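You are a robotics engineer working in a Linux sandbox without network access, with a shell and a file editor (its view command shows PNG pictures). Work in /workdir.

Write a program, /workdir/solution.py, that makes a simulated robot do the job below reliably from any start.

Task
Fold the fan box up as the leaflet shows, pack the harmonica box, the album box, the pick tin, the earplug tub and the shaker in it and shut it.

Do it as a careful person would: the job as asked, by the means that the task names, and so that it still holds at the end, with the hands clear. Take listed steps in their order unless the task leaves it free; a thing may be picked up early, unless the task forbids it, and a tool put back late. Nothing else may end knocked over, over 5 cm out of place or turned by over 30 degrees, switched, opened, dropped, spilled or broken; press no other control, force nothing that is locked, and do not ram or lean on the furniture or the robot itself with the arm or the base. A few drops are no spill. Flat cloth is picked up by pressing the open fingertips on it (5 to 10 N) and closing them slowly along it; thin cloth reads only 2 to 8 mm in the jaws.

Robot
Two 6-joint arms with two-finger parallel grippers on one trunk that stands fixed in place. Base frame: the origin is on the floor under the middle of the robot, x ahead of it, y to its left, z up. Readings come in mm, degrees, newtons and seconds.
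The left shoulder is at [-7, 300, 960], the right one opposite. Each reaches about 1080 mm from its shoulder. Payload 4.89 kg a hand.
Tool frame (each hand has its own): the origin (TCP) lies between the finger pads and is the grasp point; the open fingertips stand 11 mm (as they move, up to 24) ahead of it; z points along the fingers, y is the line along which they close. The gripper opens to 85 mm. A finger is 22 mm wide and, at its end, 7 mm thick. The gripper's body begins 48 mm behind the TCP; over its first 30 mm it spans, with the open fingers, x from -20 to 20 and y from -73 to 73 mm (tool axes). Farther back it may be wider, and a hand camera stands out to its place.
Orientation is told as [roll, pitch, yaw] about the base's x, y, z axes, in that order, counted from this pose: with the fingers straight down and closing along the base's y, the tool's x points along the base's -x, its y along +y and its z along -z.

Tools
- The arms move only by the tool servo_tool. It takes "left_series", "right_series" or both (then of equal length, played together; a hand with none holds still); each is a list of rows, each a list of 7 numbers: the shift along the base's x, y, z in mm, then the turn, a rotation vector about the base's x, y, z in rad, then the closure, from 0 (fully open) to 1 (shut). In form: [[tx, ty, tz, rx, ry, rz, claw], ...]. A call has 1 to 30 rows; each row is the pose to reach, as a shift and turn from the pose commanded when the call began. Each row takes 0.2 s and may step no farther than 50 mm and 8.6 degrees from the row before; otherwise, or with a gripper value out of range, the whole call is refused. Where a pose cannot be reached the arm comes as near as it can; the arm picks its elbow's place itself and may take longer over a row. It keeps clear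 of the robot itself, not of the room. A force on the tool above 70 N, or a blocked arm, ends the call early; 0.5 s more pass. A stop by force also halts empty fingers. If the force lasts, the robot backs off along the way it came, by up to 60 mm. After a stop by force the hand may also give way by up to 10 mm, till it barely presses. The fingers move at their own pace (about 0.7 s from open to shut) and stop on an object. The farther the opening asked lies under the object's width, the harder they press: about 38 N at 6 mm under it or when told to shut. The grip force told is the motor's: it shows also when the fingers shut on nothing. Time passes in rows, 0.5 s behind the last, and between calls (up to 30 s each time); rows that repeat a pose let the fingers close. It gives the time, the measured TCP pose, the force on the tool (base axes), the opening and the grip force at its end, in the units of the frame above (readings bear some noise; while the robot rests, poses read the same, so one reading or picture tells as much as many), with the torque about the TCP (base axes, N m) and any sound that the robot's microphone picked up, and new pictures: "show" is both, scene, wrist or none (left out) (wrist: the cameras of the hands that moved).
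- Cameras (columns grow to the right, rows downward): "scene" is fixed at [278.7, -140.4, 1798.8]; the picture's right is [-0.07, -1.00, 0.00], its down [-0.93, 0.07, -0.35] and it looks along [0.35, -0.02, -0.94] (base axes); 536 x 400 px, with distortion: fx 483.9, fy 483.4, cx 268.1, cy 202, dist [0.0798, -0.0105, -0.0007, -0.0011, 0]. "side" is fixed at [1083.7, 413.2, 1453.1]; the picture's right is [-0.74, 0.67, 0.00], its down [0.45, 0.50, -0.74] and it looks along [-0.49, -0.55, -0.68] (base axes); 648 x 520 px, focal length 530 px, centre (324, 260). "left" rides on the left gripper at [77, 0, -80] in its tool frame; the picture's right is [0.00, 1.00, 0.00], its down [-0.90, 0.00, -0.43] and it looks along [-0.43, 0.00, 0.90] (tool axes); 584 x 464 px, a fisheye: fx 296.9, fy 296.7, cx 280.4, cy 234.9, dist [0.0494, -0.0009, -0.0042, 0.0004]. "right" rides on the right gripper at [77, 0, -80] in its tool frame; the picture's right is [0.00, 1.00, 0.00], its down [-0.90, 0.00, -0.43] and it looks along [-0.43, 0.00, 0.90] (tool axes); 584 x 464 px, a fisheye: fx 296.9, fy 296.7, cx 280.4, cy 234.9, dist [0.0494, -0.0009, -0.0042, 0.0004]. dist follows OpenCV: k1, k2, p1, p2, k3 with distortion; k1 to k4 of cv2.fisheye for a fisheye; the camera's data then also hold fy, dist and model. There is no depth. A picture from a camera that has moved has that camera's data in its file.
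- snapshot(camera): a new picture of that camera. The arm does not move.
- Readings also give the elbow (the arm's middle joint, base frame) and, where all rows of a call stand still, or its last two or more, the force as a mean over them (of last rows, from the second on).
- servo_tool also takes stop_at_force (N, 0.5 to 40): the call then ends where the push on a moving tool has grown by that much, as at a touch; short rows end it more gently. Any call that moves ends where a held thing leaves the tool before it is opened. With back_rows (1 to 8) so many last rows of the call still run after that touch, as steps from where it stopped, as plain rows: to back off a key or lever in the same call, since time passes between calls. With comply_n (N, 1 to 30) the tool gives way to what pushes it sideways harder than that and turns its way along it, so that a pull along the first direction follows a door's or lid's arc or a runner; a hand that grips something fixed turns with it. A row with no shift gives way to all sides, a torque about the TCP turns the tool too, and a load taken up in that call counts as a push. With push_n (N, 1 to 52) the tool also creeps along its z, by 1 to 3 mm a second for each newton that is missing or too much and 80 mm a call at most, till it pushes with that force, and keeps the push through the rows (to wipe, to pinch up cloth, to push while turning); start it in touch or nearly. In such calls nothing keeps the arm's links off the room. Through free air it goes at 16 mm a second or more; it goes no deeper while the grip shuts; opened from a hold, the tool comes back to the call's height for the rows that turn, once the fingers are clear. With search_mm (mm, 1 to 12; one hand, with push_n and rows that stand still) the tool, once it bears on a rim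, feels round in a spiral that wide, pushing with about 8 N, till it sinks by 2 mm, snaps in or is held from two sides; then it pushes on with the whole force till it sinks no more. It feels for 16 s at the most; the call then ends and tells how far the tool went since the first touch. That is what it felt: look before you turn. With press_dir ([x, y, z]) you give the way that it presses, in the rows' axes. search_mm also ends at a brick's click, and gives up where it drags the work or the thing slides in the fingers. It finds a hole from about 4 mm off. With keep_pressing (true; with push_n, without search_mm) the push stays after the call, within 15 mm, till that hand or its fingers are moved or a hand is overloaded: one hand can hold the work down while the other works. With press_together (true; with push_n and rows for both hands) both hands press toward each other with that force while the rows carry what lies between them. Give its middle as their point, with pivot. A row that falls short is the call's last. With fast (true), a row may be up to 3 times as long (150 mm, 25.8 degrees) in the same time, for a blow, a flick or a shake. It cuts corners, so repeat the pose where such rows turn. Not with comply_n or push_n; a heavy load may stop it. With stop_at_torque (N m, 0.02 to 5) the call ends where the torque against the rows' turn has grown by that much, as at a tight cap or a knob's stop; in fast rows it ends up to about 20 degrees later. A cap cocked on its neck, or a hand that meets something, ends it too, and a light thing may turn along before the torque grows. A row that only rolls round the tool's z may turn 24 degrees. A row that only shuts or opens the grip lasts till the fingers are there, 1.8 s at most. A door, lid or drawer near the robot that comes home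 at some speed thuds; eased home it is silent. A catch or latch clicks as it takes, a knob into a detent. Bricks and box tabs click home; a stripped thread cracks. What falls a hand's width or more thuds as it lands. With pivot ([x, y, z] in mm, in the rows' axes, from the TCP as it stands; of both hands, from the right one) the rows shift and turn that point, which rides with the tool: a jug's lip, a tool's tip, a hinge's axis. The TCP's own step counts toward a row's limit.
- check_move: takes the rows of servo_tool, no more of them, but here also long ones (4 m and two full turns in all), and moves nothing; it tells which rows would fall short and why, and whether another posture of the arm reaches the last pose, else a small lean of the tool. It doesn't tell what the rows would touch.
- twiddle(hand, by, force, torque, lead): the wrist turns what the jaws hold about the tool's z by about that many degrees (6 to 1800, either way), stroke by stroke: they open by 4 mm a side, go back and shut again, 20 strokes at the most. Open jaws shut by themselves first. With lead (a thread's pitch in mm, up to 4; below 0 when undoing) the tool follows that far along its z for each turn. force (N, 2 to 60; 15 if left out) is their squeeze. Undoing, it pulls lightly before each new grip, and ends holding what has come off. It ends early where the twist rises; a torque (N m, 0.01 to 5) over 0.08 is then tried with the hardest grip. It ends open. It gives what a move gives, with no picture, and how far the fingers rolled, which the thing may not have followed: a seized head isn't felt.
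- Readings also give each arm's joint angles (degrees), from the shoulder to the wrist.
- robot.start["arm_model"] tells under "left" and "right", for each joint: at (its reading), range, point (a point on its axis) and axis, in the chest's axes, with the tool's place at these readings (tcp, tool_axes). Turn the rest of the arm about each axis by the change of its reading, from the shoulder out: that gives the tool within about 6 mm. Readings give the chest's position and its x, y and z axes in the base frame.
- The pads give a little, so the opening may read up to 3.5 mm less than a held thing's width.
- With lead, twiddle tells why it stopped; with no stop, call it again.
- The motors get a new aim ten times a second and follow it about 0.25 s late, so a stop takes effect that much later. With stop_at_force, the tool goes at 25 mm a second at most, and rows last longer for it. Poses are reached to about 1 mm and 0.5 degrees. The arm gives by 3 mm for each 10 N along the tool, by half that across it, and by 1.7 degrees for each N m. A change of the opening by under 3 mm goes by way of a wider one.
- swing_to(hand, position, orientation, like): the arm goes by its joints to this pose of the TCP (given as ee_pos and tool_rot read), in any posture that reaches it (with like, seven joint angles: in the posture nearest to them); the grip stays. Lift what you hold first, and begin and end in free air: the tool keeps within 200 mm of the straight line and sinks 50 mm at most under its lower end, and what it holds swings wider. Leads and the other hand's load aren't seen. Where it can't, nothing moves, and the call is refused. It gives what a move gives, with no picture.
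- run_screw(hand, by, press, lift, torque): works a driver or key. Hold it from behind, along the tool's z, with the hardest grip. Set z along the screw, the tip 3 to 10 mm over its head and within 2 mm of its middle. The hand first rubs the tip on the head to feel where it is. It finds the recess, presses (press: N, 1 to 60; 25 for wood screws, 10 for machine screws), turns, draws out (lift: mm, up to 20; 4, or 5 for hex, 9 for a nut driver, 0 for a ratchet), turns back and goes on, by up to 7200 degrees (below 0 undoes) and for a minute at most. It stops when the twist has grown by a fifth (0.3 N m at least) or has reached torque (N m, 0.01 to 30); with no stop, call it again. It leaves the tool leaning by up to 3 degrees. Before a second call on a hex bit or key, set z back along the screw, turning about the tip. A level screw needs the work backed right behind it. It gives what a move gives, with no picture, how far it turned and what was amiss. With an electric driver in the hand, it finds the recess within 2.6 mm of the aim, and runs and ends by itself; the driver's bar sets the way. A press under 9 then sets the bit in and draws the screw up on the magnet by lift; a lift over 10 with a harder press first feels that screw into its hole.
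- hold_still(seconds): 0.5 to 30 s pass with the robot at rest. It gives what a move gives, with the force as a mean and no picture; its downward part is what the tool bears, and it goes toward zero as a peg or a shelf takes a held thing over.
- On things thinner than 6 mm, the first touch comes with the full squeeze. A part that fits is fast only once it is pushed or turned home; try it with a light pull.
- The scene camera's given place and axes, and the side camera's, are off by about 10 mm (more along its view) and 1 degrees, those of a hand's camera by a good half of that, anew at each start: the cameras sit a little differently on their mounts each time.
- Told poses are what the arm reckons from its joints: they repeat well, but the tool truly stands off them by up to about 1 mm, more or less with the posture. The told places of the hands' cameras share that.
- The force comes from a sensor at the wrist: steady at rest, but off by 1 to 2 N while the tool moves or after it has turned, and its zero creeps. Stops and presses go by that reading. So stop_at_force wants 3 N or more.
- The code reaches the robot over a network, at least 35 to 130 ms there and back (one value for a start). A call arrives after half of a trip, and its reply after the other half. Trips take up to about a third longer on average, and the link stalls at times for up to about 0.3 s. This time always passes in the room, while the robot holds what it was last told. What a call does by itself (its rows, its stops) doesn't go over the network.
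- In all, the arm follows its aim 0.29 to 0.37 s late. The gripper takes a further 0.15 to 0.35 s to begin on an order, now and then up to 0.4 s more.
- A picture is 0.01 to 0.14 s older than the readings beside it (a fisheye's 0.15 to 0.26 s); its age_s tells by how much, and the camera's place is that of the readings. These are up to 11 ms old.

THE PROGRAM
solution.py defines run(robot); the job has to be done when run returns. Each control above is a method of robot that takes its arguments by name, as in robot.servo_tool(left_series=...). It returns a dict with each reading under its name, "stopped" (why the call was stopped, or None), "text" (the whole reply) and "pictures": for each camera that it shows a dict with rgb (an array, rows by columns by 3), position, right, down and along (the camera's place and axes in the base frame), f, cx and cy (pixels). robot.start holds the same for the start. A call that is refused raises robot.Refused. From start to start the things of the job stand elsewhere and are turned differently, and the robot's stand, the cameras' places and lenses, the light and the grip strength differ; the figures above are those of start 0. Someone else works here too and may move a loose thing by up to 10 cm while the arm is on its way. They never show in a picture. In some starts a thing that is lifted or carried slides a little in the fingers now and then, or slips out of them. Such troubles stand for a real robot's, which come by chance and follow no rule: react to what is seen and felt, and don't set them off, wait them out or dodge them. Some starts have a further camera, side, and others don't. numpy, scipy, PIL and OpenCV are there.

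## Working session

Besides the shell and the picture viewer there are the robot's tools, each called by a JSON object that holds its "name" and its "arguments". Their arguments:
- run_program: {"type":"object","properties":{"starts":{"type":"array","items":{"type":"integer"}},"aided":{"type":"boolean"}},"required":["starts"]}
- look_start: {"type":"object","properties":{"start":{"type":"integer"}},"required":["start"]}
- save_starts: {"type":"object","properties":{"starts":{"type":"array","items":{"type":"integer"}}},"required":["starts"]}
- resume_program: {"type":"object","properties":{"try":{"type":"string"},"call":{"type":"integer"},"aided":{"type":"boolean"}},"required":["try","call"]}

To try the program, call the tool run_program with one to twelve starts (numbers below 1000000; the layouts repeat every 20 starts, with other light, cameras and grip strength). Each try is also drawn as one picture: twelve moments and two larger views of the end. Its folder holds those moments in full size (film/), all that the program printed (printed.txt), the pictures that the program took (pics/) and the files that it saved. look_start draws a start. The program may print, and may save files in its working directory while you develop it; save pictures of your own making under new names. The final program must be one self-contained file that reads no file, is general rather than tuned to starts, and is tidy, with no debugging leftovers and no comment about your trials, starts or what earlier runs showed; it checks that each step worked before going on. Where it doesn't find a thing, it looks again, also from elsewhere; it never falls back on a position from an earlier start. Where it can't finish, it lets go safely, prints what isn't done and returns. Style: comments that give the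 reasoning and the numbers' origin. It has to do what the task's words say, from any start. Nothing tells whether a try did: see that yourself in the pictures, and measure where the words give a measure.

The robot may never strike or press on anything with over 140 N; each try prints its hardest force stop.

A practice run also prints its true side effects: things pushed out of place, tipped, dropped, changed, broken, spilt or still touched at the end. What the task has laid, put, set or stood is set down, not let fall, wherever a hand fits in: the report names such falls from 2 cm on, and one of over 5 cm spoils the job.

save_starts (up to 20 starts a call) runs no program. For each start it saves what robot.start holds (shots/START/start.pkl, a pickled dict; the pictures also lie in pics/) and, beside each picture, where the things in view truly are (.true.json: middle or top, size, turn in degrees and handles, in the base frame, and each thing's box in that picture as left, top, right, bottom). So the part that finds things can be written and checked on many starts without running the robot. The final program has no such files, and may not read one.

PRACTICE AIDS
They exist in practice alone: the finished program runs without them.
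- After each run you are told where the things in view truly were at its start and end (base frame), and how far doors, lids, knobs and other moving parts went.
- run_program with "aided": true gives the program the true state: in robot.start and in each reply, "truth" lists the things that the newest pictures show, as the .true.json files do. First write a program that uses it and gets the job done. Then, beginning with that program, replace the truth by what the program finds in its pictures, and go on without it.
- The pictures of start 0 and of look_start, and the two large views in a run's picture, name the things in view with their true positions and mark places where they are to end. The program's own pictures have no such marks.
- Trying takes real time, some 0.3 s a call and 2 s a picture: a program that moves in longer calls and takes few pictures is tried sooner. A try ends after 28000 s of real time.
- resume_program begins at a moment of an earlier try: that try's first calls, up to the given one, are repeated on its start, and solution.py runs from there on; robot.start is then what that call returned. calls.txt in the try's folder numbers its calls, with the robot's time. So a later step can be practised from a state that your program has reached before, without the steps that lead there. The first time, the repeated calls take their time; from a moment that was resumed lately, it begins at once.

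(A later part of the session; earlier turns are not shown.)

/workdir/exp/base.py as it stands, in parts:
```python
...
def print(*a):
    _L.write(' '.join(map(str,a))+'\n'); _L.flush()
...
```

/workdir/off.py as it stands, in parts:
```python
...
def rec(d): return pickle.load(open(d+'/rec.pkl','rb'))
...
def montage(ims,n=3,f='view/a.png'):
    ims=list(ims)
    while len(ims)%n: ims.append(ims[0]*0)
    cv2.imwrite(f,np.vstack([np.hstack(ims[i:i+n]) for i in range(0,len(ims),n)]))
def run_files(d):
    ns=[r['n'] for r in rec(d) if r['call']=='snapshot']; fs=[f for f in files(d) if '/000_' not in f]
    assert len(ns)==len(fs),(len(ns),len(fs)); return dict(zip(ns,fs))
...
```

```bash
cd /workdir; ./sm 030 | cut -c1-420; for s in 8 10 0 ; do echo "--- $s"; grep -E "roll_front_wall|seat_tabs|  !" runs/030_start$s/log.txt | python3 -c "
import sys,re
for l in sys.stdin:
    l=re.sub(r' ([A-Z]+)=-?\d+',lambda m:m[0] if re.fullmatch('FW|WT|IW',m[1]) else '',l); l=re.sub(r' t=\d+| box.*','',l); print(re.sub(' +',' ',l.rstrip()).replace('[ ','[').replace('roll_front_wall','rfw')[:170])" | head -32; done
```

```text
== runs/030_start0
 ! 114 ['row 3 (right hand): the held thing left the tool; ! 121 ['row 9 (right hand): the held thing left the tool; ! 124 ['heard: click, click'];
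side -1 94/93.7 ;side 1 90/91.3 ;ear 1 1 92/92.0 ;ear -1 1 92/92.4 ;ear 1 -1 92/92.4 ;ear -1 -1 90/93.9 ;wing -1 94/94.9 ;wing 1 92/92.7 ;flap 52/53.0 ;back wall 36/37.0 ;lid 92/93.5 ;
== runs/030_start10
TROUBLE Trouble('the tabs did not click into their slots')

side -1 92/93.4 ;side 1 90/90.4 ;ear 1 1 92/92.3 ;ear -1 1 92/92.5 ;ear 1 -1 92/93.4 ;ear -1 -1 92/92.7 ;
== runs/030_start14
312 t=659 pick_up:1208 R[-29.    0.2   6.8] g75 F[-0.1  0.4  0.2] SHORT9 
313 t=665 carry_in:1233 R[-32.   16.2  77.1] g75 F[0.  7.3 1.5] SHORT9 
315 t=667 carry_in:1235 R[-32.3  16.3  64. ] g75 F[-0.4  7.3  2.1] SHORT9 
316 t=670 set_down:1217 R[-31.7  16.4  14.4] g75 F[-0.2  0.3 -0.1] SHORT10 
 ! 112 ['row 3 (right hand): the held thing left the tool; ! 113 ['row 3 (right hand): the held thing left the tool; ! 114 ['row 3 (right hand): the held thing left the tool; ! 115 ['row 3 (right hand): the held thing left the tool; ! 116 ['row 3 (right hand): the held thing left the tool; ! 118 ['row 3 (right hand): the held thing left the tool; ! 126 ['heard: click, click'];
side -1 94/94.1 ;side 1 90/91.5 ;ear 1 1 92/92.2 ;ear -1 1 92/91.7 ;ear 1 -1 90/91.9 ;ear -1 -1 92/91.9 ;wing -1 94/96.0 ;wing 1 92/93.9 ;flap 52/52.8 ;back wall 36/36.4 ;lid 90/94.0 ;
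== runs/030_start15
 ! 112 ['row 3 (right hand): the held thing left the tool; ! 121 ['heard: click, click'];
side -1 94/93.8 ;side 1 92/92.0 ;ear 1 1 92/92.2 ;ear -1 1 90/91.4 ;ear 1 -1 92/91.9 ;ear -1 -1 94/93.1 ;wing -1 94/95.4 ;wing 1 92/93.1 ;flap 54/54.5 ;back wall 36/36.9 ;lid 92/93.4 ;
== runs/030_start4
 ! 123 ['heard: click, click'];
side -1 94/94.1 ;side 1 92/93.2 ;ear 1 1 90/91.6 ;ear -1 1 92/92.0 ;ear 1 -1 92/93.1 ;ear -1 -1 90/91.6 ;wing -1 94/94.4 ;wing 1 92/93.9 ;flap 52/52.8 ;back wall 34/34.8 ;lid 88/93.0 ;
== runs/030_start5
 ! 118 ['row 9 (right hand): the held thing left the tool; ! 124 ['heard: click, click'];
side -1 94/93.7 ;side 1 90/90.5 ;ear 1 1 92/92.7 ;ear -1 1 92/91.4 ;ear 1 -1 92/93.0 ;ear -1 -1 92/91.9 ;wing -1 94/95.7 ;wing 1 92/92.8 ;flap 52/53.4 ;back wall 36/37.4 ;lid 92/93.2 ;
== runs/030_start6
TROUBLE Trouble('the earplug tub is not to be seen')
 ! 111 ['row 4 (right hand): the held thing left the tool; ! 112 ['row 3 (right hand): the held thing left the tool; ! 113 ['row 3 (right hand): the held thing left the tool; ! 123 ['heard: click, click']; ! 251 ['row 22 (right hand): the held thing left the tool;
side -1 94/94.1 ;side 1 92/92.6 ;ear 1 1 92/92.6 ;ear -1 1 92/91.1 ;ear 1 -1 90/92.1 ;ear -1 -1 90/92.9 ;wing -1 94/94.4 ;wing 1 94/95.0 ;flap 50/50.8 ;back wall 32/33.9 ;
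== runs/030_start8
TROUBLE Trouble('the tabs did not click into their slots')

side -1 94/93.4 ;side 1 90/90.2 ;ear 1 1 92/93.2 ;ear -1 1 90/91.5 ;ear 1 -1 92/91.9 ;ear -1 -1 92/91.6 ;
--- 8
STEP rfw 95
104 rfw:1015 L[0.3 45. 2.7] g0 F[-2.5 -0.8 37.6] R[-0.1 -210.2 19.9] g0 F[1. 1.8 -0.4] | FW=1 WT=1 IW=13
106 rfw:1017 L[0.6 45.1 2.5] g0 F[-2.2 0.1 36.8] R[-0.2 -67.8 72.8] g0 F[1.4 -0.9 3.8] | FW=91 WT=17 IW=44
107 rfw:1023 L[0.6 45.1 2.5] g0 F[-2.5 1.6 36.9] R[-0.6 -92.4 72.8] g51 F[-0.3 0.9 4. ] | FW=91 WT=17 IW=44
108 rfw:1023 L[0.7 45.1 2.5] g0 F[-2.7 1.5 36.8] R[-0.9 -85. 53.5] g51 F[-1.1 -0.2 4.8] | FW=91 WT=21 IW=71
109 rfw:1023 L[0.7 45.1 2.5] g0 F[-2.6 1.4 36.8] R[-0.5 -80.8 43.2] g43 F[-0.7 0.1 4.5] | FW=91 WT=21 IW=88
110 rfw:1023 L[0.7 45. 2.5] g0 F[-2.5 1.4 36.8] R[0.1 -81.8 32.4] g35 F[-0.7 1. 5.3] | FW=90 WT=20 IW=109
111 rfw:1023 L[0.7 45. 2.5] g0 F[-2.2 1.3 36.2] R[-0.1 -84.9 27.3] g26 F[-0.8 5.1 14.2] | FW=90 WT=25 IW=116
112 rfw:1028 L[0.7 45. 2.5] g0 F[-2.2 1.2 36.3] R[-0. -87.3 21.9] g21 F[-0.2 5.1 11.8] | FW=90 WT=35 IW=120
113 rfw:1028 L[0.8 45. 2.5] g0 F[-2.5 1.3 36.7] R[-0. -89.3 20.1] g17 F[0.6 5.3 4.5] | FW=90 WT=39 IW=124
114 rfw:1028 L[0.8 44.9 2.5] g0 F[-2.8 1.1 36.8] R[-0.2 -91.8 19.9] g12 F[1.8 7.1 -4.1] | FW=90 WT=50 IW=123
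115 rfw:1028 L[0.8 44.8 2.8] g0 F[-3. 1.1 37.3] R[-0.1 -93. 21.1] g9 F[1.5 2.7 -8.6] | FW=91 WT=56 IW=122
116 seat_tabs:1052 L[0.9 44.4 2.5] g0 F[-1.4 -0.1 36.3] R[60.1 -91.3 25.2] g14 F[-0.1 5.3 -0.3] | FW=90 WT=43 IW=124
117 seat_tabs:1053 L[-69.5 -92.5 60.2] g0 F[0.2 -1.7 -3.6] | FW=90 WT=44 IW=124
118 seat_tabs:1056 L[-69.6 -92.7 52.8] g0 F[-4.4 0.7 20.3] | FW=90 WT=58 IW=114
119 seat_tabs:1057 L[-69.4 -91.7 52.2] g0 F[-3.8 2.6 19.7] R[60.2 -93.7 24.7] g9 F[0.9 -1.2 2.6] | FW=90 WT=63 IW=117
120 seat_tabs:1058 L[-69.2 -92.5 51.6] g0 F[-2.5 -0.1 17.3] R[60.5 -93. 24. ] g16 F[-0.7 0.8 0.2] | FW=89 WT=74 IW=97
121 seat_tabs:1056 L[-69.1 -92.9 51.5] g0 F[-1.7 1. 23.6] | FW=89 WT=74 IW=96
122 seat_tabs:1057 L[-69. -92.5 51.7] g0 F[-2. 1.5 24.2] R[60.2 -93.2 24. ] g13 F[0.6 -0.3 2.7] | FW=89 WT=73 IW=100
123 seat_tabs:1058 L[-68.9 -93. 51.6] g0 F[-1.7 -0.1 24. ] R[60.4 -93.2 23.7] g14 F[-0. 0.4 -0.3] | FW=89 WT=73 IW=100
124 seat_tabs:1056 L[-68.8 -93.3 51.2] g0 F[-2.2 0.5 28.1] | FW=89 WT=73 IW=99
125 seat_tabs:1057 L[-68.7 -92.9 51.2] g0 F[-1.6 2.1 28.8] R[60. -93.5 24. ] g13 F[-1.7 -1.1 2. ] | FW=89 WT=72 IW=101
126 seat_tabs:1058 L[-68.7 -93.5 51.2] g0 F[-1.8 0.4 28.4] R[60. -93.4 24.3] g14 F[0.7 0.5 0.1] | FW=89 WT=72 IW=101
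127 seat_tabs:1056 L[-68.6 -93.7 51.2] g0 F[-2.6 1. 30.1] | FW=89 WT=72 IW=101
128 seat_tabs:1057 L[-68.4 -93.2 51.3] g0 F[-2.5 2.9 30.6] R[60.6 -93.6 24. ] g12 F[0.9 -3.2 1.6] | FW=89 WT=71 IW=103
129 seat_tabs:1058 L[-68.5 -93.8 51.3] g0 F[-2.3 0.9 30. ] R[60.2 -93.5 23.5] g14 F[-0. 0.9 0.1] | FW=89 WT=71 IW=103
130 seat_tabs:1061 L[-68.7 -94. 51.6] g0 F[-2. 0.3 30. ] R[60.4 -93.6 23.9] g30 F[-0. 0.4 0.1] | FW=89 WT=71 IW=103
131 seat_tabs:1062 L[-39.8 250.4 129.9] g0 F[0.3 0.7 -0.5] R[59.6 -93.4 75. ] g30 F[-0.4 0.5 -0.3] | FW=52 WT=41 IW=73
--- 10
STEP rfw 95
104 rfw:1015 L[0.7 44.5 2. ] g0 F[-0.7 2.9 40.4] R[-0.2 -209.8 20. ] g0 F[1.5 1.4 1.4] | FW=1 WT=2 IW=14
106 rfw:1017 L[0.9 44.5 2. ] g0 F[0.2 2.8 40.2] R[0.1 -67.4 73.2] g0 F[-0.2 -0.4 3.3] | FW=89 WT=18 IW=46
107 rfw:1023 L[0.9 44.5 2. ] g0 F[0.2 2.9 40. ] R[0.1 -92.1 72.5] g50 F[0.2 0.6 3.3] | FW=91 WT=18 IW=46
108 rfw:1023 L[1. 44.5 2. ] g0 F[0.5 2.7 40. ] R[0. -84.5 53.3] g50 F[0.1 -0.4 4.3] | FW=91 WT=22 IW=71
109 rfw:1023 L[1. 44.5 2. ] g0 F[0.7 2.6 39.8] R[0.2 -80.3 43.4] g44 F[-0.7 -0.4 4.1] | FW=91 WT=22 IW=86
110 rfw:1023 L[1. 44.5 2. ] g0 F[1.1 2.4 39.6] R[0.1 -81.9 35. ] g36 F[-1.6 -1. 11.3] | FW=91 WT=22 IW=104
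111 rfw:1023 L[1. 44.4 2. ] g0 F[1.4 2.3 39.2] R[0.2 -86.4 27.7] g25 F[-2.8 -0.1 18.6] | FW=91 WT=31 IW=113
112 rfw:1028 L[1.1 44.4 2. ] g0 F[1.1 2.3 39.2] R[0.4 -88.1 22.8] g22 F[-0.7 0.6 12.8] | FW=90 WT=36 IW=116
113 rfw:1028 L[1.1 44.4 2. ] g0 F[0.8 2.3 39.7] R[0.4 -90.6 21. ] g17 F[1.5 0.5 5.7] | FW=90 WT=39 IW=123
114 rfw:1028 L[1.1 44.4 2. ] g0 F[0.5 2.2 39.9] R[0.4 -92.8 20.9] g12 F[3. 2.2 -1. ] | FW=90 WT=49 IW=123
115 rfw:1028 L[1.1 44.3 2. ] g0 F[0.3 2.5 40.1] R[-0. -94.3 20.8] g10 F[3.2 -1.2 -7.3] | FW=91 WT=55 IW=123
116 seat_tabs:1052 L[1.3 44.1 2.1] g0 F[1.2 1.6 39.4] R[59.6 -92.6 24.2] g14 F[-2.5 1.3 0.9] | FW=90 WT=44 IW=124
117 seat_tabs:1053 L[-69.6 -92.8 59.8] g0 F[-2.8 2.6 5.1] | FW=90 WT=46 IW=123
118 seat_tabs:1056 L[-69.8 -92.9 52.5] g0 F[-6.1 6.5 27.7] | FW=90 WT=57 IW=116
119 seat_tabs:1057 L[-69.7 -92.8 52.1] g0 F[-5.5 6.7 27.2] R[60.8 -93.9 23.7] g9 F[1.8 -2.8 1.7] | FW=90 WT=61 IW=118
120 seat_tabs:1058 L[-69.8 -92.8 50.8] g0 F[-5.2 6.6 25.7] R[60.4 -93.2 24.1] g14 F[0.8 -1.7 1.5] | FW=89 WT=76 IW=94
121 seat_tabs:1056 L[-69.7 -93.1 50.7] g0 F[-6.7 8.6 31.9] | FW=89 WT=76 IW=94
122 seat_tabs:1057 L[-69.6 -93.1 50.8] g0 F[-6.3 7.1 32.2] R[60.6 -93.3 24.1] g14 F[2.2 -1.1 1.6] | FW=89 WT=74 IW=96
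123 seat_tabs:1058 L[-69.5 -93.4 50.8] g0 F[-5.7 5.8 31.8] R[60.3 -93.1 23.6] g14 F[-0.5 -0.9 -0.1] | FW=89 WT=74 IW=96
124 seat_tabs:1056 L[-69.3 -93.7 50.7] g0 F[-6.8 6.8 35.4] | FW=89 WT=74 IW=96
125 seat_tabs:1057 L[-69.1 -93.5 50.8] g0 F[-6.5 7.4 35.8] R[60.3 -93.1 23.8] g14 F[-1.5 -2.1 1.6] | FW=89 WT=74 IW=98
126 seat_tabs:1058 L[-69. -93.9 50.8] g0 F[-5.9 6.1 35.5] R[60.4 -93.1 23.9] g14 F[0.1 -0.8 0.2] | FW=89 WT=74 IW=98
127 seat_tabs:1056 L[-68.9 -94.1 50.8] g0 F[-7.1 7.4 37.5] | FW=89 WT=74 IW=98
128 seat_tabs:1057 L[-68.9 -93.8 50.8] g0 F[-6.9 8.2 37.8] R[60.2 -93.1 23.8] g14 F[0.6 -1.5 1.5] | FW=89 WT=73 IW=99
129 seat_tabs:1058 L[-68.8 -94.5 50.8] g0 F[-6.3 6.4 37.5] R[60.3 -92.9 23.6] g14 F[-0.6 -0.9 -0.3] | FW=89 WT=73 IW=98
130 seat_tabs:1061 L[-68.7 -94.7 50.9] g0 F[-5.7 6.2 37.2] R[59.9 -92.9 23.9] g30 F[-0. 0.4 0.3] | FW=89 WT=73 IW=98
131 seat_tabs:1062 L[-40.2 249.3 129.8] g0 F[0.5 0. 0.8] R[60.5 -92.8 74.8] g31 F[0. -0.2 -0.4] | FW=76 WT=45 IW=78
--- 0
STEP rfw 97
106 rfw:1015 L[1.2 45.1 3.3] g0 F[-2.4 1. 37.2] R[0.2 -209.9 19.7] g0 F[-0.2 -2.1 -0.2] | FW=1 WT=1 IW=14
108 rfw:1017 L[1.4 45.2 3.3] g0 F[-1.9 1. 36.6] R[-0.1 -68.4 73. ] g0 F[1. -0.6 3.2] | FW=89 WT=16 IW=47
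109 rfw:1023 L[1.4 45.2 3.3] g0 F[-1.9 0.9 36.7] R[0.1 -92.9 72.5] g50 F[0.1 -0.6 3.8] | FW=91 WT=16 IW=45
110 rfw:1023 L[1.4 45.2 3.3] g0 F[-1.6 0.7 36.5] R[-0.1 -84.4 53.5] g51 F[-1.6 -0.4 5.5] | FW=91 WT=17 IW=75
111 rfw:1023 L[1.4 45.2 3.3] g0 F[-1.3 0.5 36.5] R[0.2 -79.7 44.6] g43 F[-1.7 2.4 10.3] | FW=89 WT=13 IW=93
112 rfw:1023 L[1.5 45.2 3.3] g0 F[-0.6 0.6 35.9] R[0.8 -82.7 36.6] g30 F[-4.4 -2.7 21.4] | FW=91 WT=16 IW=108
113 rfw:1023 L[1.5 45.1 3.3] g0 F[-0.7 0.4 36.2] R[0.6 -85.6 27.1] g26 F[-1.3 3.4 16.7] | FW=90 WT=25 IW=117
 ! 114 ['stopped in row 3 (right hand): the held thing left the tool; the commanded pose is now the measured one']
115 rfw:1028 L[2.2 45.4 3. ] g0 F[-0. 3.1 38.6] R[1.6 -89.1 20.1] g21 F[4.2 0. 5. ] | FW=90 WT=29 IW=126
116 rfw:1028 L[2.2 45.3 3. ] g0 F[-0.4 2.7 39. ] R[0.7 -91.4 19.5] g16 F[5. 0.6 1.4] | FW=90 WT=40 IW=124
117 rfw:1028 L[2.2 45.2 3. ] g0 F[-0.7 2.6 39.2] R[0.3 -94.7 19.4] g10 F[4.7 0.5 -4.8] | FW=91 WT=55 IW=122
118 rfw:1028 L[2.1 45.2 3.3] g0 F[-1.2 2.6 40.1] R[-0.2 -95.1 20.8] g9 F[4.9 -1.6 -8.5] | FW=91 WT=58 IW=122
119 seat_tabs:1052 L[2.2 44.9 3.1] g0 F[0.1 1.6 38.8] R[58.6 -94.1 24.2] g13 F[-2.6 -1.3 1.6] | FW=90 WT=46 IW=123
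120 seat_tabs:1053 L[-70.3 -92.7 58.3] g0 F[0.2 0.5 -2.3] | FW=90 WT=49 IW=122
 ! 121 ['stopped in row 9 (right hand): the held thing left the tool; the commanded pose is now the measured one']
122 seat_tabs:1056 L[-70.1 -93.2 51.9] g0 F[-5.1 6.5 20.7] | FW=90 WT=70 IW=106
123 seat_tabs:1057 L[-69.9 -92.5 51.6] g0 F[-3.1 5.5 21.1] R[60.2 -94. 24. ] g10 F[1.1 -1.3 1.7] | FW=90 WT=71 IW=110
 ! 124 ['heard: click, click']
124 seat_tabs:1058 L[-69.8 -93.1 50.7] g0 F[-2.6 3.4 18.9] R[60.3 -93.8 23.8] g14 F[-0.4 -0.2 0.4] | FW=90 WT=82 IW=97
125 seat_tabs:1061 L[-69.7 -93.2 50.7] g0 F[-2.6 3.2 19. ] R[60.1 -93.6 23.8] g30 F[-0.1 -0.5 0.8] | FW=90 WT=82 IW=97
126 seat_tabs:1062 L[-40.1 250.1 128.4] g0 F[0.3 -0.4 -0.1] R[59.3 -94.1 75.2] g30 F[0.5 -0.1 0.7] | FW=90 WT=82 IW=97
 ! 213 ["stopped in row 14 (right hand): the force on the tool changed by as much as was asked; the commanded pose now lies on the row's line, as far along as the tool go
 ! 226 ["stopped in row 14 (right hand): the force on the tool changed by as much as was asked; the commanded pose now lies on the row's line, as far along as the tool go
```

```bash
cd /workdir && cat > tabs.py <<'E'
import sys,re,glob
for d in sorted(sum((glob.glob('runs/'+a+'*') for a in sys.argv[1:]),[])):
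    out=[];err=''
    for l in open(d+'/log.txt'):
        if 'TRACK' in l and not out: err=l.split('err')[-1].strip()
        if 'click' in l and 'TROUBLE' not in l: out.append('CLICK'*l.count('click'))
        if 'seat_tabs' in l:
            g=re.search(r'R\[[^]]*\] g(\d+)',l); L=re.search(r'L\[([^]]*)\] g\d+ F\[([^]]*)\]',l); a=dict(re.findall(r'(FW|WT|IW)=(-?\d+)',l))
            out.append(f"{a.get('WT')}/{a.get('IW')}"+(f"g{g[1]}" if g else '')+(f"({float(L[2].split()[2]):.0f}N)" if L and not g else ''))
    print(d[5:],err,*out[:22])
E
python3 tabs.py 027 028 029 030
```

```text
027_start1 [-1.2 -0.9 -0.8  0.3] 44/126g13 46/124(-1N) CLICKCLICK 87/93(28N) 88/93g10 88/93g14 88/93g30 86/93g30
027_start17 [-3.5 -2.6  0.  -0. ]
027_start2 [-0.4  0.5 -0.5  0.2] 46/123g13 47/122(-2N) 71/103(24N) 72/109g10 CLICKCLICK 83/96g14 83/96g30 83/96g30
027_start3 [-0.   0.1 -0.1 -0. ] 48/123g13 49/122(-2N) 70/105(24N) 71/109g10 CLICKCLICK 82/97g14 82/97g30 82/97g30
028_start12 [-0.1 -1.2  0.8  0.1] 50/122g12 50/121(5N) 70/105(28N) 70/110g10 70/109g14 70/109(33N) 72/108g10 CLICKCLICK 83/96g14 83/96g30 83/96g30
028_start13 [-2.5  0.1  0.5  0. ] 46/124g13 47/123(4N) 70/105(30N) 70/110g10 CLICKCLICK 81/98g14 81/98g30 81/98g30
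028_start17 [-3.3 -1.9  0.3  0.1] 48/123g12 50/122(-5N) 70/105(22N) 71/109g10 CLICKCLICK 83/96g14 83/96g30 83/96g30
028_start2 [-0.1  0.8 -0.8  0.1] 47/123g13 48/122(-2N) 71/103(26N) 71/109g10 CLICKCLICK 82/97g14 82/97g30 82/97g30
029_start11 [ 0.9 -0.6 -0.1  0.1] 49/123g12 50/122(-0N) CLICKCLICK 82/98(26N) 83/98g10 83/96g14 84/95g30 84/95g30
029_start12 [ 0.6 -0.5  0.6  0.3] 48/123g12 50/122(5N) 68/107(28N) 70/110g10 CLICKCLICK 81/98g14 81/98g30 81/98g30
029_start7 [-0.1 -0.6  0.8  0.2] 48/123g12 49/122(-1N) CLICKCLICK 82/97(23N) 83/98g10 83/96g14 83/96g30 83/96g30
029_start9 [ 0.9  0.9  0.8 -0. ] 47/123g13 48/122(1N) 70/105(29N) 72/109g10 CLICKCLICK 82/97g14 82/97g30 82/97g30
030_start0 [-1.   0.7  0.4  0.3] 46/123g13 49/122(-2N) 70/106(21N) 71/110g10 CLICKCLICK 82/97g14 82/97g30 82/97g30
030_start10 [0.4 0.8 1.1 0.1] 44/124g14 46/123(5N) 57/116(28N) 61/118g9 76/94g14 76/94(32N) 74/96g14 74/96g14 74/96(35N) 74/98g14 74/98g14 74/98(38N) 73/99g14 73/98g14 73/98g30 45/78g31
030_start14 [-1.1 -1.2  0.1  0.3] 44/124g14 46/123(1N) 72/102(28N) 71/109g10 CLICKCLICK 83/96g14 83/96g30 83/96g30
030_start15 [ 0.8 -0.3  0.9  0. ] 48/122g12 48/122(1N) 71/103(28N) 71/109g10 CLICKCLICK 83/96g14 83/96g30 83/96g30
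030_start4 [-0.3  0.3 -0.   0.1] 42/124g14 45/124(-5N) 72/102(23N) 70/107g11 70/108g14 70/108(29N) 73/108g10 CLICKCLICK 89/91g14 89/91g30 88/91g30
030_start5 [-0.9  0.8  0.3 -0.1] 48/123g12 49/122(-0N) 77/93(24N) 72/101g12 72/101g14 72/101(28N) 71/109g10 CLICKCLICK 85/94g14 87/93g30 86/93g30
030_start6 [-2.3 -1.1 -0.3 -0.1] 46/123g14 47/123(-0N) 71/103(27N) 72/108g10 CLICKCLICK 84/95g14 84/95g30 84/95g30
030_start8 [0.7 0.1 1.1 0.1] 43/124g14 44/124(-4N) 58/114(20N) 63/117g9 74/97g16 74/96(24N) 73/100g13 73/100g14 73/99(28N) 72/101g13 72/101g14 72/101(30N) 71/103g12 71/103g14 71/103g30 41/73g30
```

```bash
cd /workdir && ./ll 030 6 244 325 'X' | sed 's/box\[.*//; s/the force on the tool changed by as much.*/touch/; s/; the commanded.*//' | cut -c1-130
```

```text
244 pick_up:1194 R[43.8 -348.3 89.4] g63 F[0.1 -0.5 -0.2] | 
 THINGS 245 pick_up:1196 har- sha- ear[-2.2 2. ] alb[0.8 0.5] pic[-4.2 1.5]
246 pick_up:1194 R[90.4 -378.2 89.7] g63 F[0.1 -0.3 -0.1] | 
 THINGS 247 pick_up:1196 har- sha- ear[-1.2 2. ] alb[-1.2 -0.5] pic[-1.2 0.5]
248 pick_up:1201 R[91.6 -377.9 60.3] g63 F[-0.3 -0.4 0.2] | 
249 pick_up:1203 R[92. -378.7 4.2] g63 F[-0.1 0.5 0. ] | 
250 pick_up:1208 R[91.8 -378.7 5. ] g41 F[-0.4 -0. 1.8] | 
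 ! 251 ['stopped in row 22 (right hand): the held thing left the tool
251 carry_in:1233 R[52.6 -6.2 67. ] g14 F[-0.1 -0. -0.4] | 
252 pack:1247 R[19.6 -10.5 130.5] g0 F[-0.9 -0. -0.1] | 
 TRACK 253 pack:1247 True 122/0.99 122/0.99 err [-0.8 1.4 -0.3 0.1]
 THINGS 253 pack:1248 har[-0.7 1.8] sha[-0.2 2.8] ear[-1.7 1.3] alb[-1.7 4.3] pic[-6.7 11.8]
254 pick_up:1194 R[51.3 -45.9 90. ] g62 F[-0.9 0.3 -0.2] | 
 THINGS 255 pick_up:1196 har[1.8 0.4] sha[3.8 0.4] ear[1.8 1.4] alb[1.8 2.9] pic[-2.2 10.4]
256 pick_up:1201 R[54.4 -45.1 60.7] g62 F[-1.1 0.4 -0.3] | 
 ! 257 ["stopped in row 6 (right hand): touch
257 pick_up:1203 R[54.4 -45.5 43.7] g62 F[-0.3 -0.1 0.2] | 
258 pick_up:1204 R[54.6 -45.5 46.7] g62 F[0.1 -0.3 -0.2] | 
259 pick_up:1208 R[54.5 -45.5 44.7] g13 F[0.4 0.1 -0.5] | 
260 pick_up:1211 R[54.7 -45.5 44.3] g62 F[0.2 0.2 -0. ] | 
261 pack:1247 R[20.2 -10.2 130. ] g0 F[0.8 -0.1 -0. ] | 
 TRACK 262 pack:1247 True 156/0.99 156/0.99 err [-0.3 1.3 -0.3 -0.2]
 THINGS 262 pack:1248 har[-0.2 1.6] sha[-0.2 2.1] ear[-1.2 1.6] alb[-1.7 4.1] pic[-3.2 5.1]
263 pick_up:1194 R[51.7 -45.2 89.9] g63 F[0.3 0. -0.2] | 
 THINGS 264 pick_up:1196 har[1.8 0.5] sha[-63.2 -62.5] ear[1.8 1.5] alb[1.3 3. ] pic[-2.7 11.5]
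265 pick_up:1201 R[55.1 -45.4 59.9] g63 F[0. 0. 0.3] | 
 ! 266 ["stopped in row 6 (right hand): touch
266 pick_up:1203 R[55.2 -45.5 43.8] g62 F[0.2 0.1 0. ] | 
267 pick_up:1204 R[55.1 -45.6 46.9] g63 F[-0.1 -0.3 -0.3] | 
268 pick_up:1208 R[54.8 -45.5 45.1] g13 F[0.1 -0.1 -0.2] | 
269 pick_up:1211 R[54.8 -45.6 44.9] g62 F[0.1 -0.1 -0.1] | 
270 pack:1247 R[19.3 -10.1 130. ] g0 F[0.8 -0.1 0.2] | 
 TRACK 271 pack:1247 True 153/0.98 153/0.98 err [-0.2 1.4 -0.3 -0. ]
 THINGS 271 pack:1248 har[0.3 2.5] sha[-0.7 2. ] ear[-1.7 1.5] alb[-1.7 4. ] pic[-3.2 4. ]
272 pick_up:1194 R[93.7 -230.8 90.1] g65 F[1. -0.5 0.3] | 
 THINGS 273 pick_up:1196 har- sha- ear- alb[-1.7 1.5] pic[-4.2 3. ]
274 pick_up:1201 R[93.9 -232.3 59.9] g65 F[0.9 -0.1 0.1] | 
275 pick_up:1203 R[94.1 -232.6 4.6] g65 F[-0.3 0. 0. ] | 
276 pick_up:1208 R[94. -232.8 4.7] g44 F[-0.2 -0.2 -0.2] | 
277 carry_in:1233 R[-37.6 -37.9 70.5] g44 F[-0.5 0.3 -0.4] | 
 TRACK 278 carry_in:1234 True 105/0.98 104/0.97 err [-0.2 -0.4 -0.3 0. ]
279 carry_in:1235 R[-38. -38.2 57.6] g44 F[-0. -0.2 -0.4] | 
280 set_down:1217 R[-36.9 -37.9 7.2] g44 F[-0.5 0. 0.1] | 
281 set_down:1218 R[-37.7 -37.8 5.4] g52 F[-0.8 0.5 3.2] | 
282 set_down:1219 R[-37.5 -37.8 89.2] g52 F[-0.5 -0.3 -0.3] | 
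283 pack:1247 R[19.6 -10. 130. ] g0 F[-0. 0.1 0.1] | 
 TRACK 284 pack:1247 True 155/0.99 155/0.99 err [-0.6 1.4 -0.3 0.1]
 THINGS 284 pack:1248 har[-0.7 2.1] sha[-0.2 2.1] ear[-2.2 1.6] alb[-0.2 1.6] pic[-2.7 4.1]
285 pick_up:1194 R[109.5 -311.9 89.7] g60 F[-0.6 -0.3 -0.4] | 
 THINGS 286 pick_up:1196 har- sha- ear- alb- pic[-0.2 2.5]
287 pick_up:1201 R[112.3 -313.3 60.3] g60 F[-0.8 0. -0.1] | 
288 pick_up:1203 R[112.2 -313.1 4.6] g60 F[-0.2 0.2 -0.7] | 
289 pick_up:1208 R[111.9 -313.1 4. ] g40 F[0. -0. -0.3] | 
290 carry_in:1233 R[42.5 -39.3 69.7] g40 F[0.7 -0.1 -0.6] | 
 TRACK 291 carry_in:1234 True 70/0.99 70/0.99 err [0.1 0.5 -0.3 -0. ]
292 carry_in:1235 R[42.2 -39.8 56.8] g40 F[0.3 -0.1 -0.4] | 
 ! 293 ["stopped in row 10 (right hand): touch
293 set_down:1217 R[42.5 -39.6 27.5] g40 F[0.3 0.7 1.1] | 
294 set_down:1218 R[42.4 -39.7 26. ] g48 F[0.3 0.2 0.1] | 
295 set_down:1219 R[42.8 -39.6 90.3] g48 F[0.3 0.2 -0.3] | 
296 pack:1247 R[19.8 -10. 129.9] g0 F[-0.1 -0.3 0. ] | 
 TRACK 297 pack:1247 True 154/0.99 154/0.99 err [-0.4 1.2 -0.3 0.1]
 THINGS 297 pack:1248 har[-0.7 1.9] sha[0.3 2.4] ear- alb[0.3 1.4] pic[11.8 -1.1]
 THINGS 297 pack:1249 ASKEW ear-
298 pick_up:1194 R[50.9 -45.4 89.8] g50 F[0.7 -0.3 -0.3] | 
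 THINGS 299 pick_up:1196 har[-0.7 2.3] sha[-0.2 0.8] ear- alb[-0.2 1.3] pic-
300 seek:805 R[22.1 -44.8 200.2] g0 F[0.1 -0. 0.2] | 
 THINGS 301 seek:807 ear-
302 seek:805 R[92.8 -2.1 199.9] g0 F[0.5 0.3 -0.1] | 
 THINGS 303 seek:807 ear-
304 seek:805 R[-27.8 -44.2 199.9] g0 F[-0.2 -0.3 -0.2] | 
 THINGS 305 seek:807 ear-
306 seek:805 R[31.3 -101.3 199.9] g0 F[0.4 -0. -0.1] | 
 THINGS 307 seek:807 ear-
308 seek:805 R[26.1 -380.2 199.9] g0 F[0.4 -0.7 0. ] | 
 THINGS 309 seek:807 ear-
310 seek:805 R[22. -44.8 199.4] g0 F[0.3 0.2 0. ] | 
 THINGS 311 seek:807 ASKEW ear-
312 seek:805 R[92.7 -1.6 199.8] g0 F[0.6 -0.1 0.1] | 
 THINGS 313 seek:807 ASKEW ear-
314 seek:805 R[-27.9 -43.9 200.1] g0 F[-0.1 -0.2 -0.2] | 
 THINGS 315 seek:807 ASKEW ear-
316 seek:805 R[31.5 -101.2 199.6] g0 F[0.5 -0.2 -0.1] | 
 THINGS 317 seek:807 ASKEW ear-
318 seek:805 R[26.1 -379.9 200. ] g0 F[0.3 -0.6 0. ] | 
 THINGS 319 seek:807 ASKEW ear-
TROUBLE Trouble('the earplug tub is not to be seen')
320 let_go:1364 L[-63.6 407.5 248.4] g15 F[2.3 -3.7 -1.9] R[26.1 -380. 199.7] g15 F[0.2 -0.1 -0. ] | 
321 let_go:1365 L[-63.5 407.5 289.9] g15 F[2.4 -4.2 -1.6] R[26.4 -380. 289.4] g15 F[0.2 -0.2 0.1] | 
real Wed Dec 23 04:43:33 2026 809
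```

```bash
cd /workdir && cat > pv.py <<'E'
from off import *
d='runs/'+sys.argv[1]; F=run_files(d); R={r['n']:r for r in rec(d)}; ims=[]
for n in map(int,sys.argv[2:]):
    im=cv2.imread(F[n]); cv2.putText(im,str(n),(5,18),0,.6,(0,255,255),2); ims.append(im[:360,40:540])
    print(n,[(t['name'][:3],[int(x) for x in t['centre']]) for t in R[n].get('truth') or [] if t['name'] in ('earplug tub','fan box')])
montage(ims)
E
python3 pv.py 030_start6 253 255 262 264 271 297
```

```text
253 [('fan', [527, -29, 741]), ('ear', [579, -75, 753])]
255 [('fan', [527, -29, 741]), ('ear', [579, -75, 753])]
262 [('fan', [531, -30, 741]), ('ear', [583, -75, 753])]
264 [('fan', [531, -30, 741]), ('ear', [583, -75, 753])]
271 [('fan', [533, -30, 741]), ('ear', [586, -75, 753])]
297 [('fan', [532, -34, 741]), ('ear', [586, -78, 753])]
```

View /workdir/view/a.png

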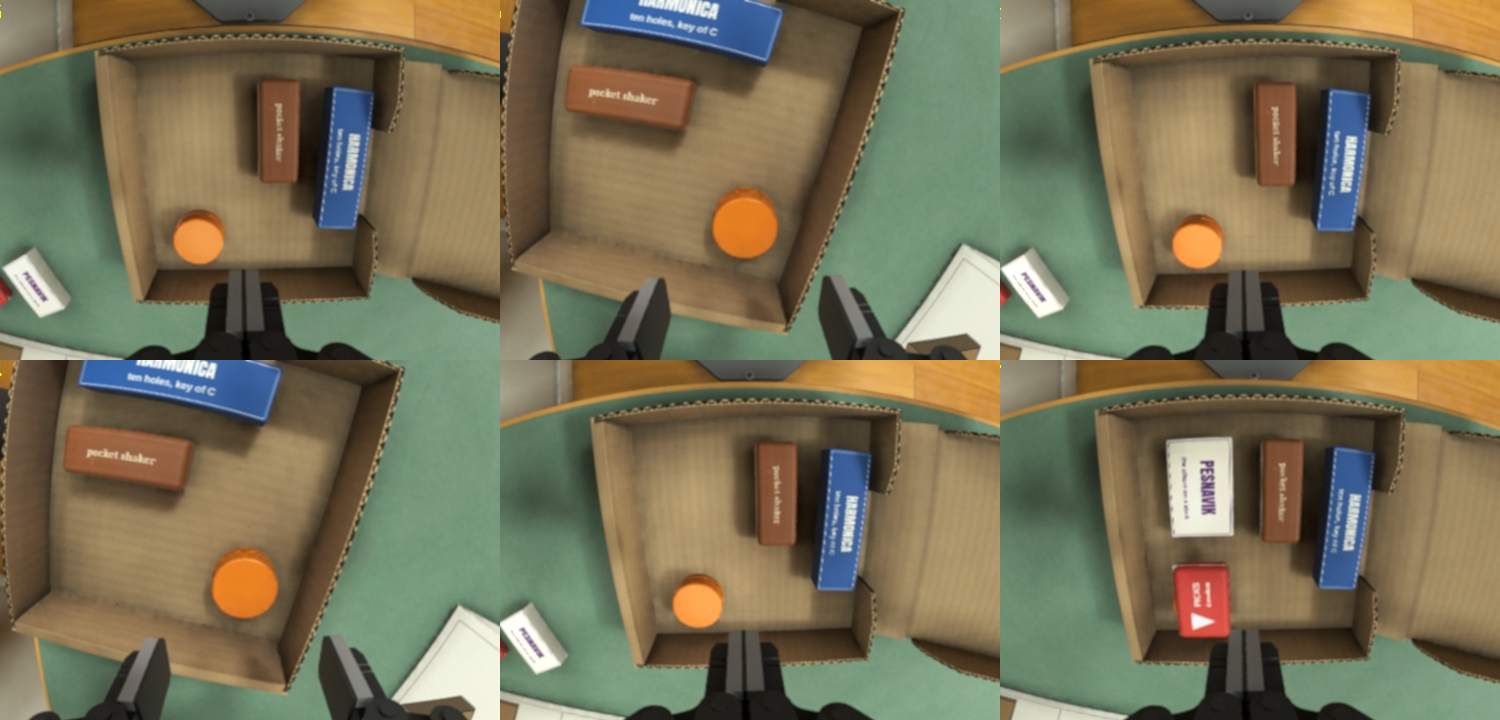

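```bash
cd /workdir && grep -h STEP runs/030_start5/log.txt runs/030_start14/log.txt runs/030_start4/log.txt | tr '\n' ';'; echo; f() { sed 's/box\[.*//; s/the force on the tool changed by as much.*/touch/; s/; the commanded.*//' | grep -v -E "TRACK|:1201|:1219|:1235|pack:1247" | cut -c1-120; }; ./ll 030 14 235 320 X | f | awk '/THINGS .* pack|!|1208|1233|seek|1218/'; echo; ./ll 030 5 215 350 X | f | awk '/THINGS .* pack|!|1208|1233|seek|STEP/'
```

```text
STEP survey 0;STEP fold_sides 14;STEP fold_ears 65;STEP roll_front_wall 95;STEP fold_wings_and_flap 126;STEP raise_back_wall 185;STEP pack 200;STEP shut 348;STEP survey 0;STEP fold_sides 14;STEP fold_ears 65;STEP roll_front_wall 95;STEP fold_wings_and_flap 128;STEP raise_back_wall 195;STEP pack 210;STEP shut 320;STEP survey 0;STEP fold_sides 14;STEP fold_ears 65;STEP roll_front_wall 95;STEP fold_wings_and_flap 125;STEP raise_back_wall 192;STEP pack 207;STEP shut 274;
235 set_down:1218 R[-31.8 15.7 6.4] g36 F[-0.3 -0.3 0.1] | 
 THINGS 238 pack:1248 har[-0.7 1. ] sha[0.3 1. ] ear[0.3 2. ] alb[-0.7 0.5] pic-
243 pick_up:1208 R[-40.6 -237.5 4.3] g41 F[-0.7 0.2 -0.5] | 
244 carry_in:1233 R[51.3 15.8 69.4] g41 F[-0.5 -0.1 -0.4] | 
 ! 247 ["stopped in row 14 (right hand): touch
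248 set_down:1218 R[51.5 15.7 5.3] g49 F[0.3 0.4 -0.4] | 
 THINGS 251 pack:1248 har[-0.2 0.6] sha[0.3 1.1] ear[1.3 0.6] alb[-0.7 0.1] pic-
256 pick_up:1208 R[150. -208.1 4. ] g44 F[0.5 0.5 -0.6] | 
257 carry_in:1233 R[-37.7 -37.1 69.9] g44 F[-0. 2.7 0.5] | 
261 set_down:1218 R[-37. -37.9 6. ] g52 F[-0.9 0.3 4.9] | 
 THINGS 264 pack:1248 har[0.3 0.1] sha- ear[1.3 0.1] alb[0.8 -0.4] pic-
 THINGS 264 pack:1249 ASKEW sha[0.3 1.1]
269 pick_up:1208 R[-44.6 -371.2 4. ] g40 F[-0. -0.3 -0.5] | 
270 carry_in:1233 R[42.3 -39.9 69.6] g40 F[0.2 0.4 -0.7] | 
 ! 273 ["stopped in row 14 (right hand): touch
274 set_down:1218 R[43.1 -39.3 5.4] g48 F[0.3 0.4 0.7] | 
 THINGS 277 pack:1248 har[0.8 0.3] sha- ear[0.3 -0.2] alb[0.8 -0.2] pic[-0.2 0.3]
 THINGS 277 pack:1249 ASKEW sha[0.8 1.3]
282 pick_up:1208 R[53.7 23.8 7.3] g41 F[0.1 0.4 0.1] | 
283 carry_in:1233 R[51.8 16. 70. ] g41 F[-0.1 0.6 0.3] | 
287 set_down:1218 R[52.1 16.4 5.2] g49 F[0. 0.1 0.6] | 
 THINGS 290 pack:1248 har[0.3 0.8] sha[127.8 -81.7] ear[0.3 0.3] alb[0.3 0.3] pic[0.3 1.3]
 ! 302 ["stopped in row 11 (right hand): touch
304 pick_up:1208 R[-31.6 19.2 24.4] g14 F[-1.4 -0.4 6.2] | 
 THINGS 307 pack:1248 har[-0.2 0.5] sha[0.3 -0.5] ear[0.8 0. ] alb[0.8 0. ] pic[0.3 0.5]
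312 pick_up:1208 R[-29. 0.2 6.8] g75 F[-0.1 0.4 0.2] SHORT9 | 
313 carry_in:1233 R[-32. 16.2 77.1] g75 F[0. 7.3 1.5] SHORT9 | 
317 set_down:1218 R[-31.6 16.1 7.9] g84 F[0.3 0.5 7.6] | 
 THINGS 320 pack:1248 har[-0.7 1.2] sha[-0.7 0.7] ear[0.3 0.7] alb[0.8 0.2] pic[0.3 1.2]

 THINGS 215 pack:1248 har[13.2 1.8] sha- ear- alb- pic-
220 pick_up:1208 R[-11.5 62.2 6.8] g31 F[-0.1 0.2 -0.1] | 
221 carry_in:1233 R[-13.8 61.9 69.1] g31 F[0.3 0.1 -0.6] | 
 ! 224 ["stopped in row 14 (right hand): touch
 THINGS 228 pack:1248 har[13.2 1.7] sha- ear- alb- pic-
233 pick_up:1208 R[-13.8 61.8 7.4] g31 F[0.2 0. -0.3] | 
234 carry_in:1233 R[-14.2 61.5 68.8] g31 F[0.3 -0. -0.8] | 
 ! 237 ["stopped in row 14 (right hand): touch
 THINGS 241 pack:1248 har[13.2 2.1] sha- ear- alb- pic-
246 pick_up:1208 R[-14.6 63. 7. ] g31 F[-0.2 0.4 -0.1] | 
247 carry_in:1233 R[-13.9 61.8 68.8] g31 F[-0. 0.1 -1. ] | 
 ! 250 ["stopped in row 14 (right hand): touch
 THINGS 254 pack:1248 har[13.2 1.9] sha- ear- alb- pic-
259 pick_up:1208 R[71.1 -311.9 4.2] g28 F[0.2 0.2 0.1] | 
260 carry_in:1233 R[-32. 16.2 68.7] g28 F[-4.7 1.7 -2.1] | 
 ! 263 ["stopped in row 14 (right hand): touch
 THINGS 267 pack:1248 har[15.2 2. ] sha- ear- alb- pic-
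 THINGS 267 pack:1249 ASKEW sha[0.7 11. ]
 ! 271 ["stopped in row 12 (right hand): touch
273 pick_up:1208 R[-31.8 16.6 18. ] g28 F[-0.1 -0.1 -0. ] | 
274 carry_in:1233 R[-32. 16.3 68.4] g28 F[-0. 0. -0.6] | 
 ! 277 ["stopped in row 12 (right hand): touch
 THINGS 281 pack:1248 har- sha- ear- alb- pic-
 THINGS 281 pack:1249 ASKEW har[-0.3 0.4] sha[0.7 10.9]
286 pick_up:1208 R[-31.5 18.4 7.1] g28 F[0. 0.2 0.1] | 
287 carry_in:1233 R[-32.3 16.3 68.1] g28 F[0.1 0.2 -0.4] | 
 ! 290 ["stopped in row 14 (right hand): touch
 THINGS 294 pack:1248 har[15.2 1.4] sha- ear- alb- pic-
 THINGS 294 pack:1249 ASKEW sha[0.7 11.4]
301 pick_up:1208 R[-31.3 18.7 6.8] g28 F[-0. 0.1 -0.3] | 
302 carry_in:1233 R[-31.6 16.3 68.4] g28 F[0.1 0. -0.7] | 
 ! 305 ["stopped in row 14 (right hand): touch
 THINGS 309 pack:1248 har[15.2 1.9] sha- ear- alb- pic-
 THINGS 309 pack:1249 ASKEW sha[0.2 3.9]
314 pick_up:1208 R[36.3 -411.6 4.4] g41 F[-0.3 0.3 0.4] | 
315 carry_in:1233 R[51.5 16.5 69.2] g41 F[-0.1 0.2 0. ] | 
 ! 318 ["stopped in row 14 (right hand): touch
 THINGS 322 pack:1248 har[15.2 2.2] sha- ear[2.7 0.2] alb- pic-
 THINGS 322 pack:1249 ASKEW sha[0.2 2.7]
327 pick_up:1208 R[106.4 -499.5 4.4] g44 F[-0.3 0.4 0.1] | 
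328 carry_in:1233 R[-36.5 -38.2 69.9] g44 F[-1.5 1. -1. ] | 
 THINGS 335 pack:1248 har[15.2 2.3] sha- ear[3.7 0.3] alb[0.7 0.8] pic-
 THINGS 335 pack:1249 ASKEW sha[0.7 2.8]
340 pick_up:1208 R[-62.7 -412.1 4.6] g40 F[0.2 -0.4 -0.3] | 
341 carry_in:1233 R[43. -39.3 69.7] g40 F[-3.4 1.3 -1.5] | 
 ! 344 ["stopped in row 14 (right hand): touch
 THINGS 348 pack:1248 har[15.2 2. ] sha- ear[2.2 -1. ] alb[0.7 0.5] pic[5.2 -0. ]
 THINGS 348 pack:1249 ASKEW sha[2.2 15. ]
STEP shut 348
```

```bash
cd /workdir && cat > pv.py <<'E'
from off import *
ims=[]
for a in sys.argv[1:]:
    if '_' in a: d='runs/'+a; F=run_files(d); continue
    im=cv2.imread(F[int(a)])[:330,60:500].copy(); cv2.putText(im,d[5:]+' '+a,(5,18),0,.6,(0,255,255),2); ims.append(im)
montage(ims)
E
python3 pv.py 030_start5 215 267 348 030_start14 264 277 290
```

```text
(no output)
```

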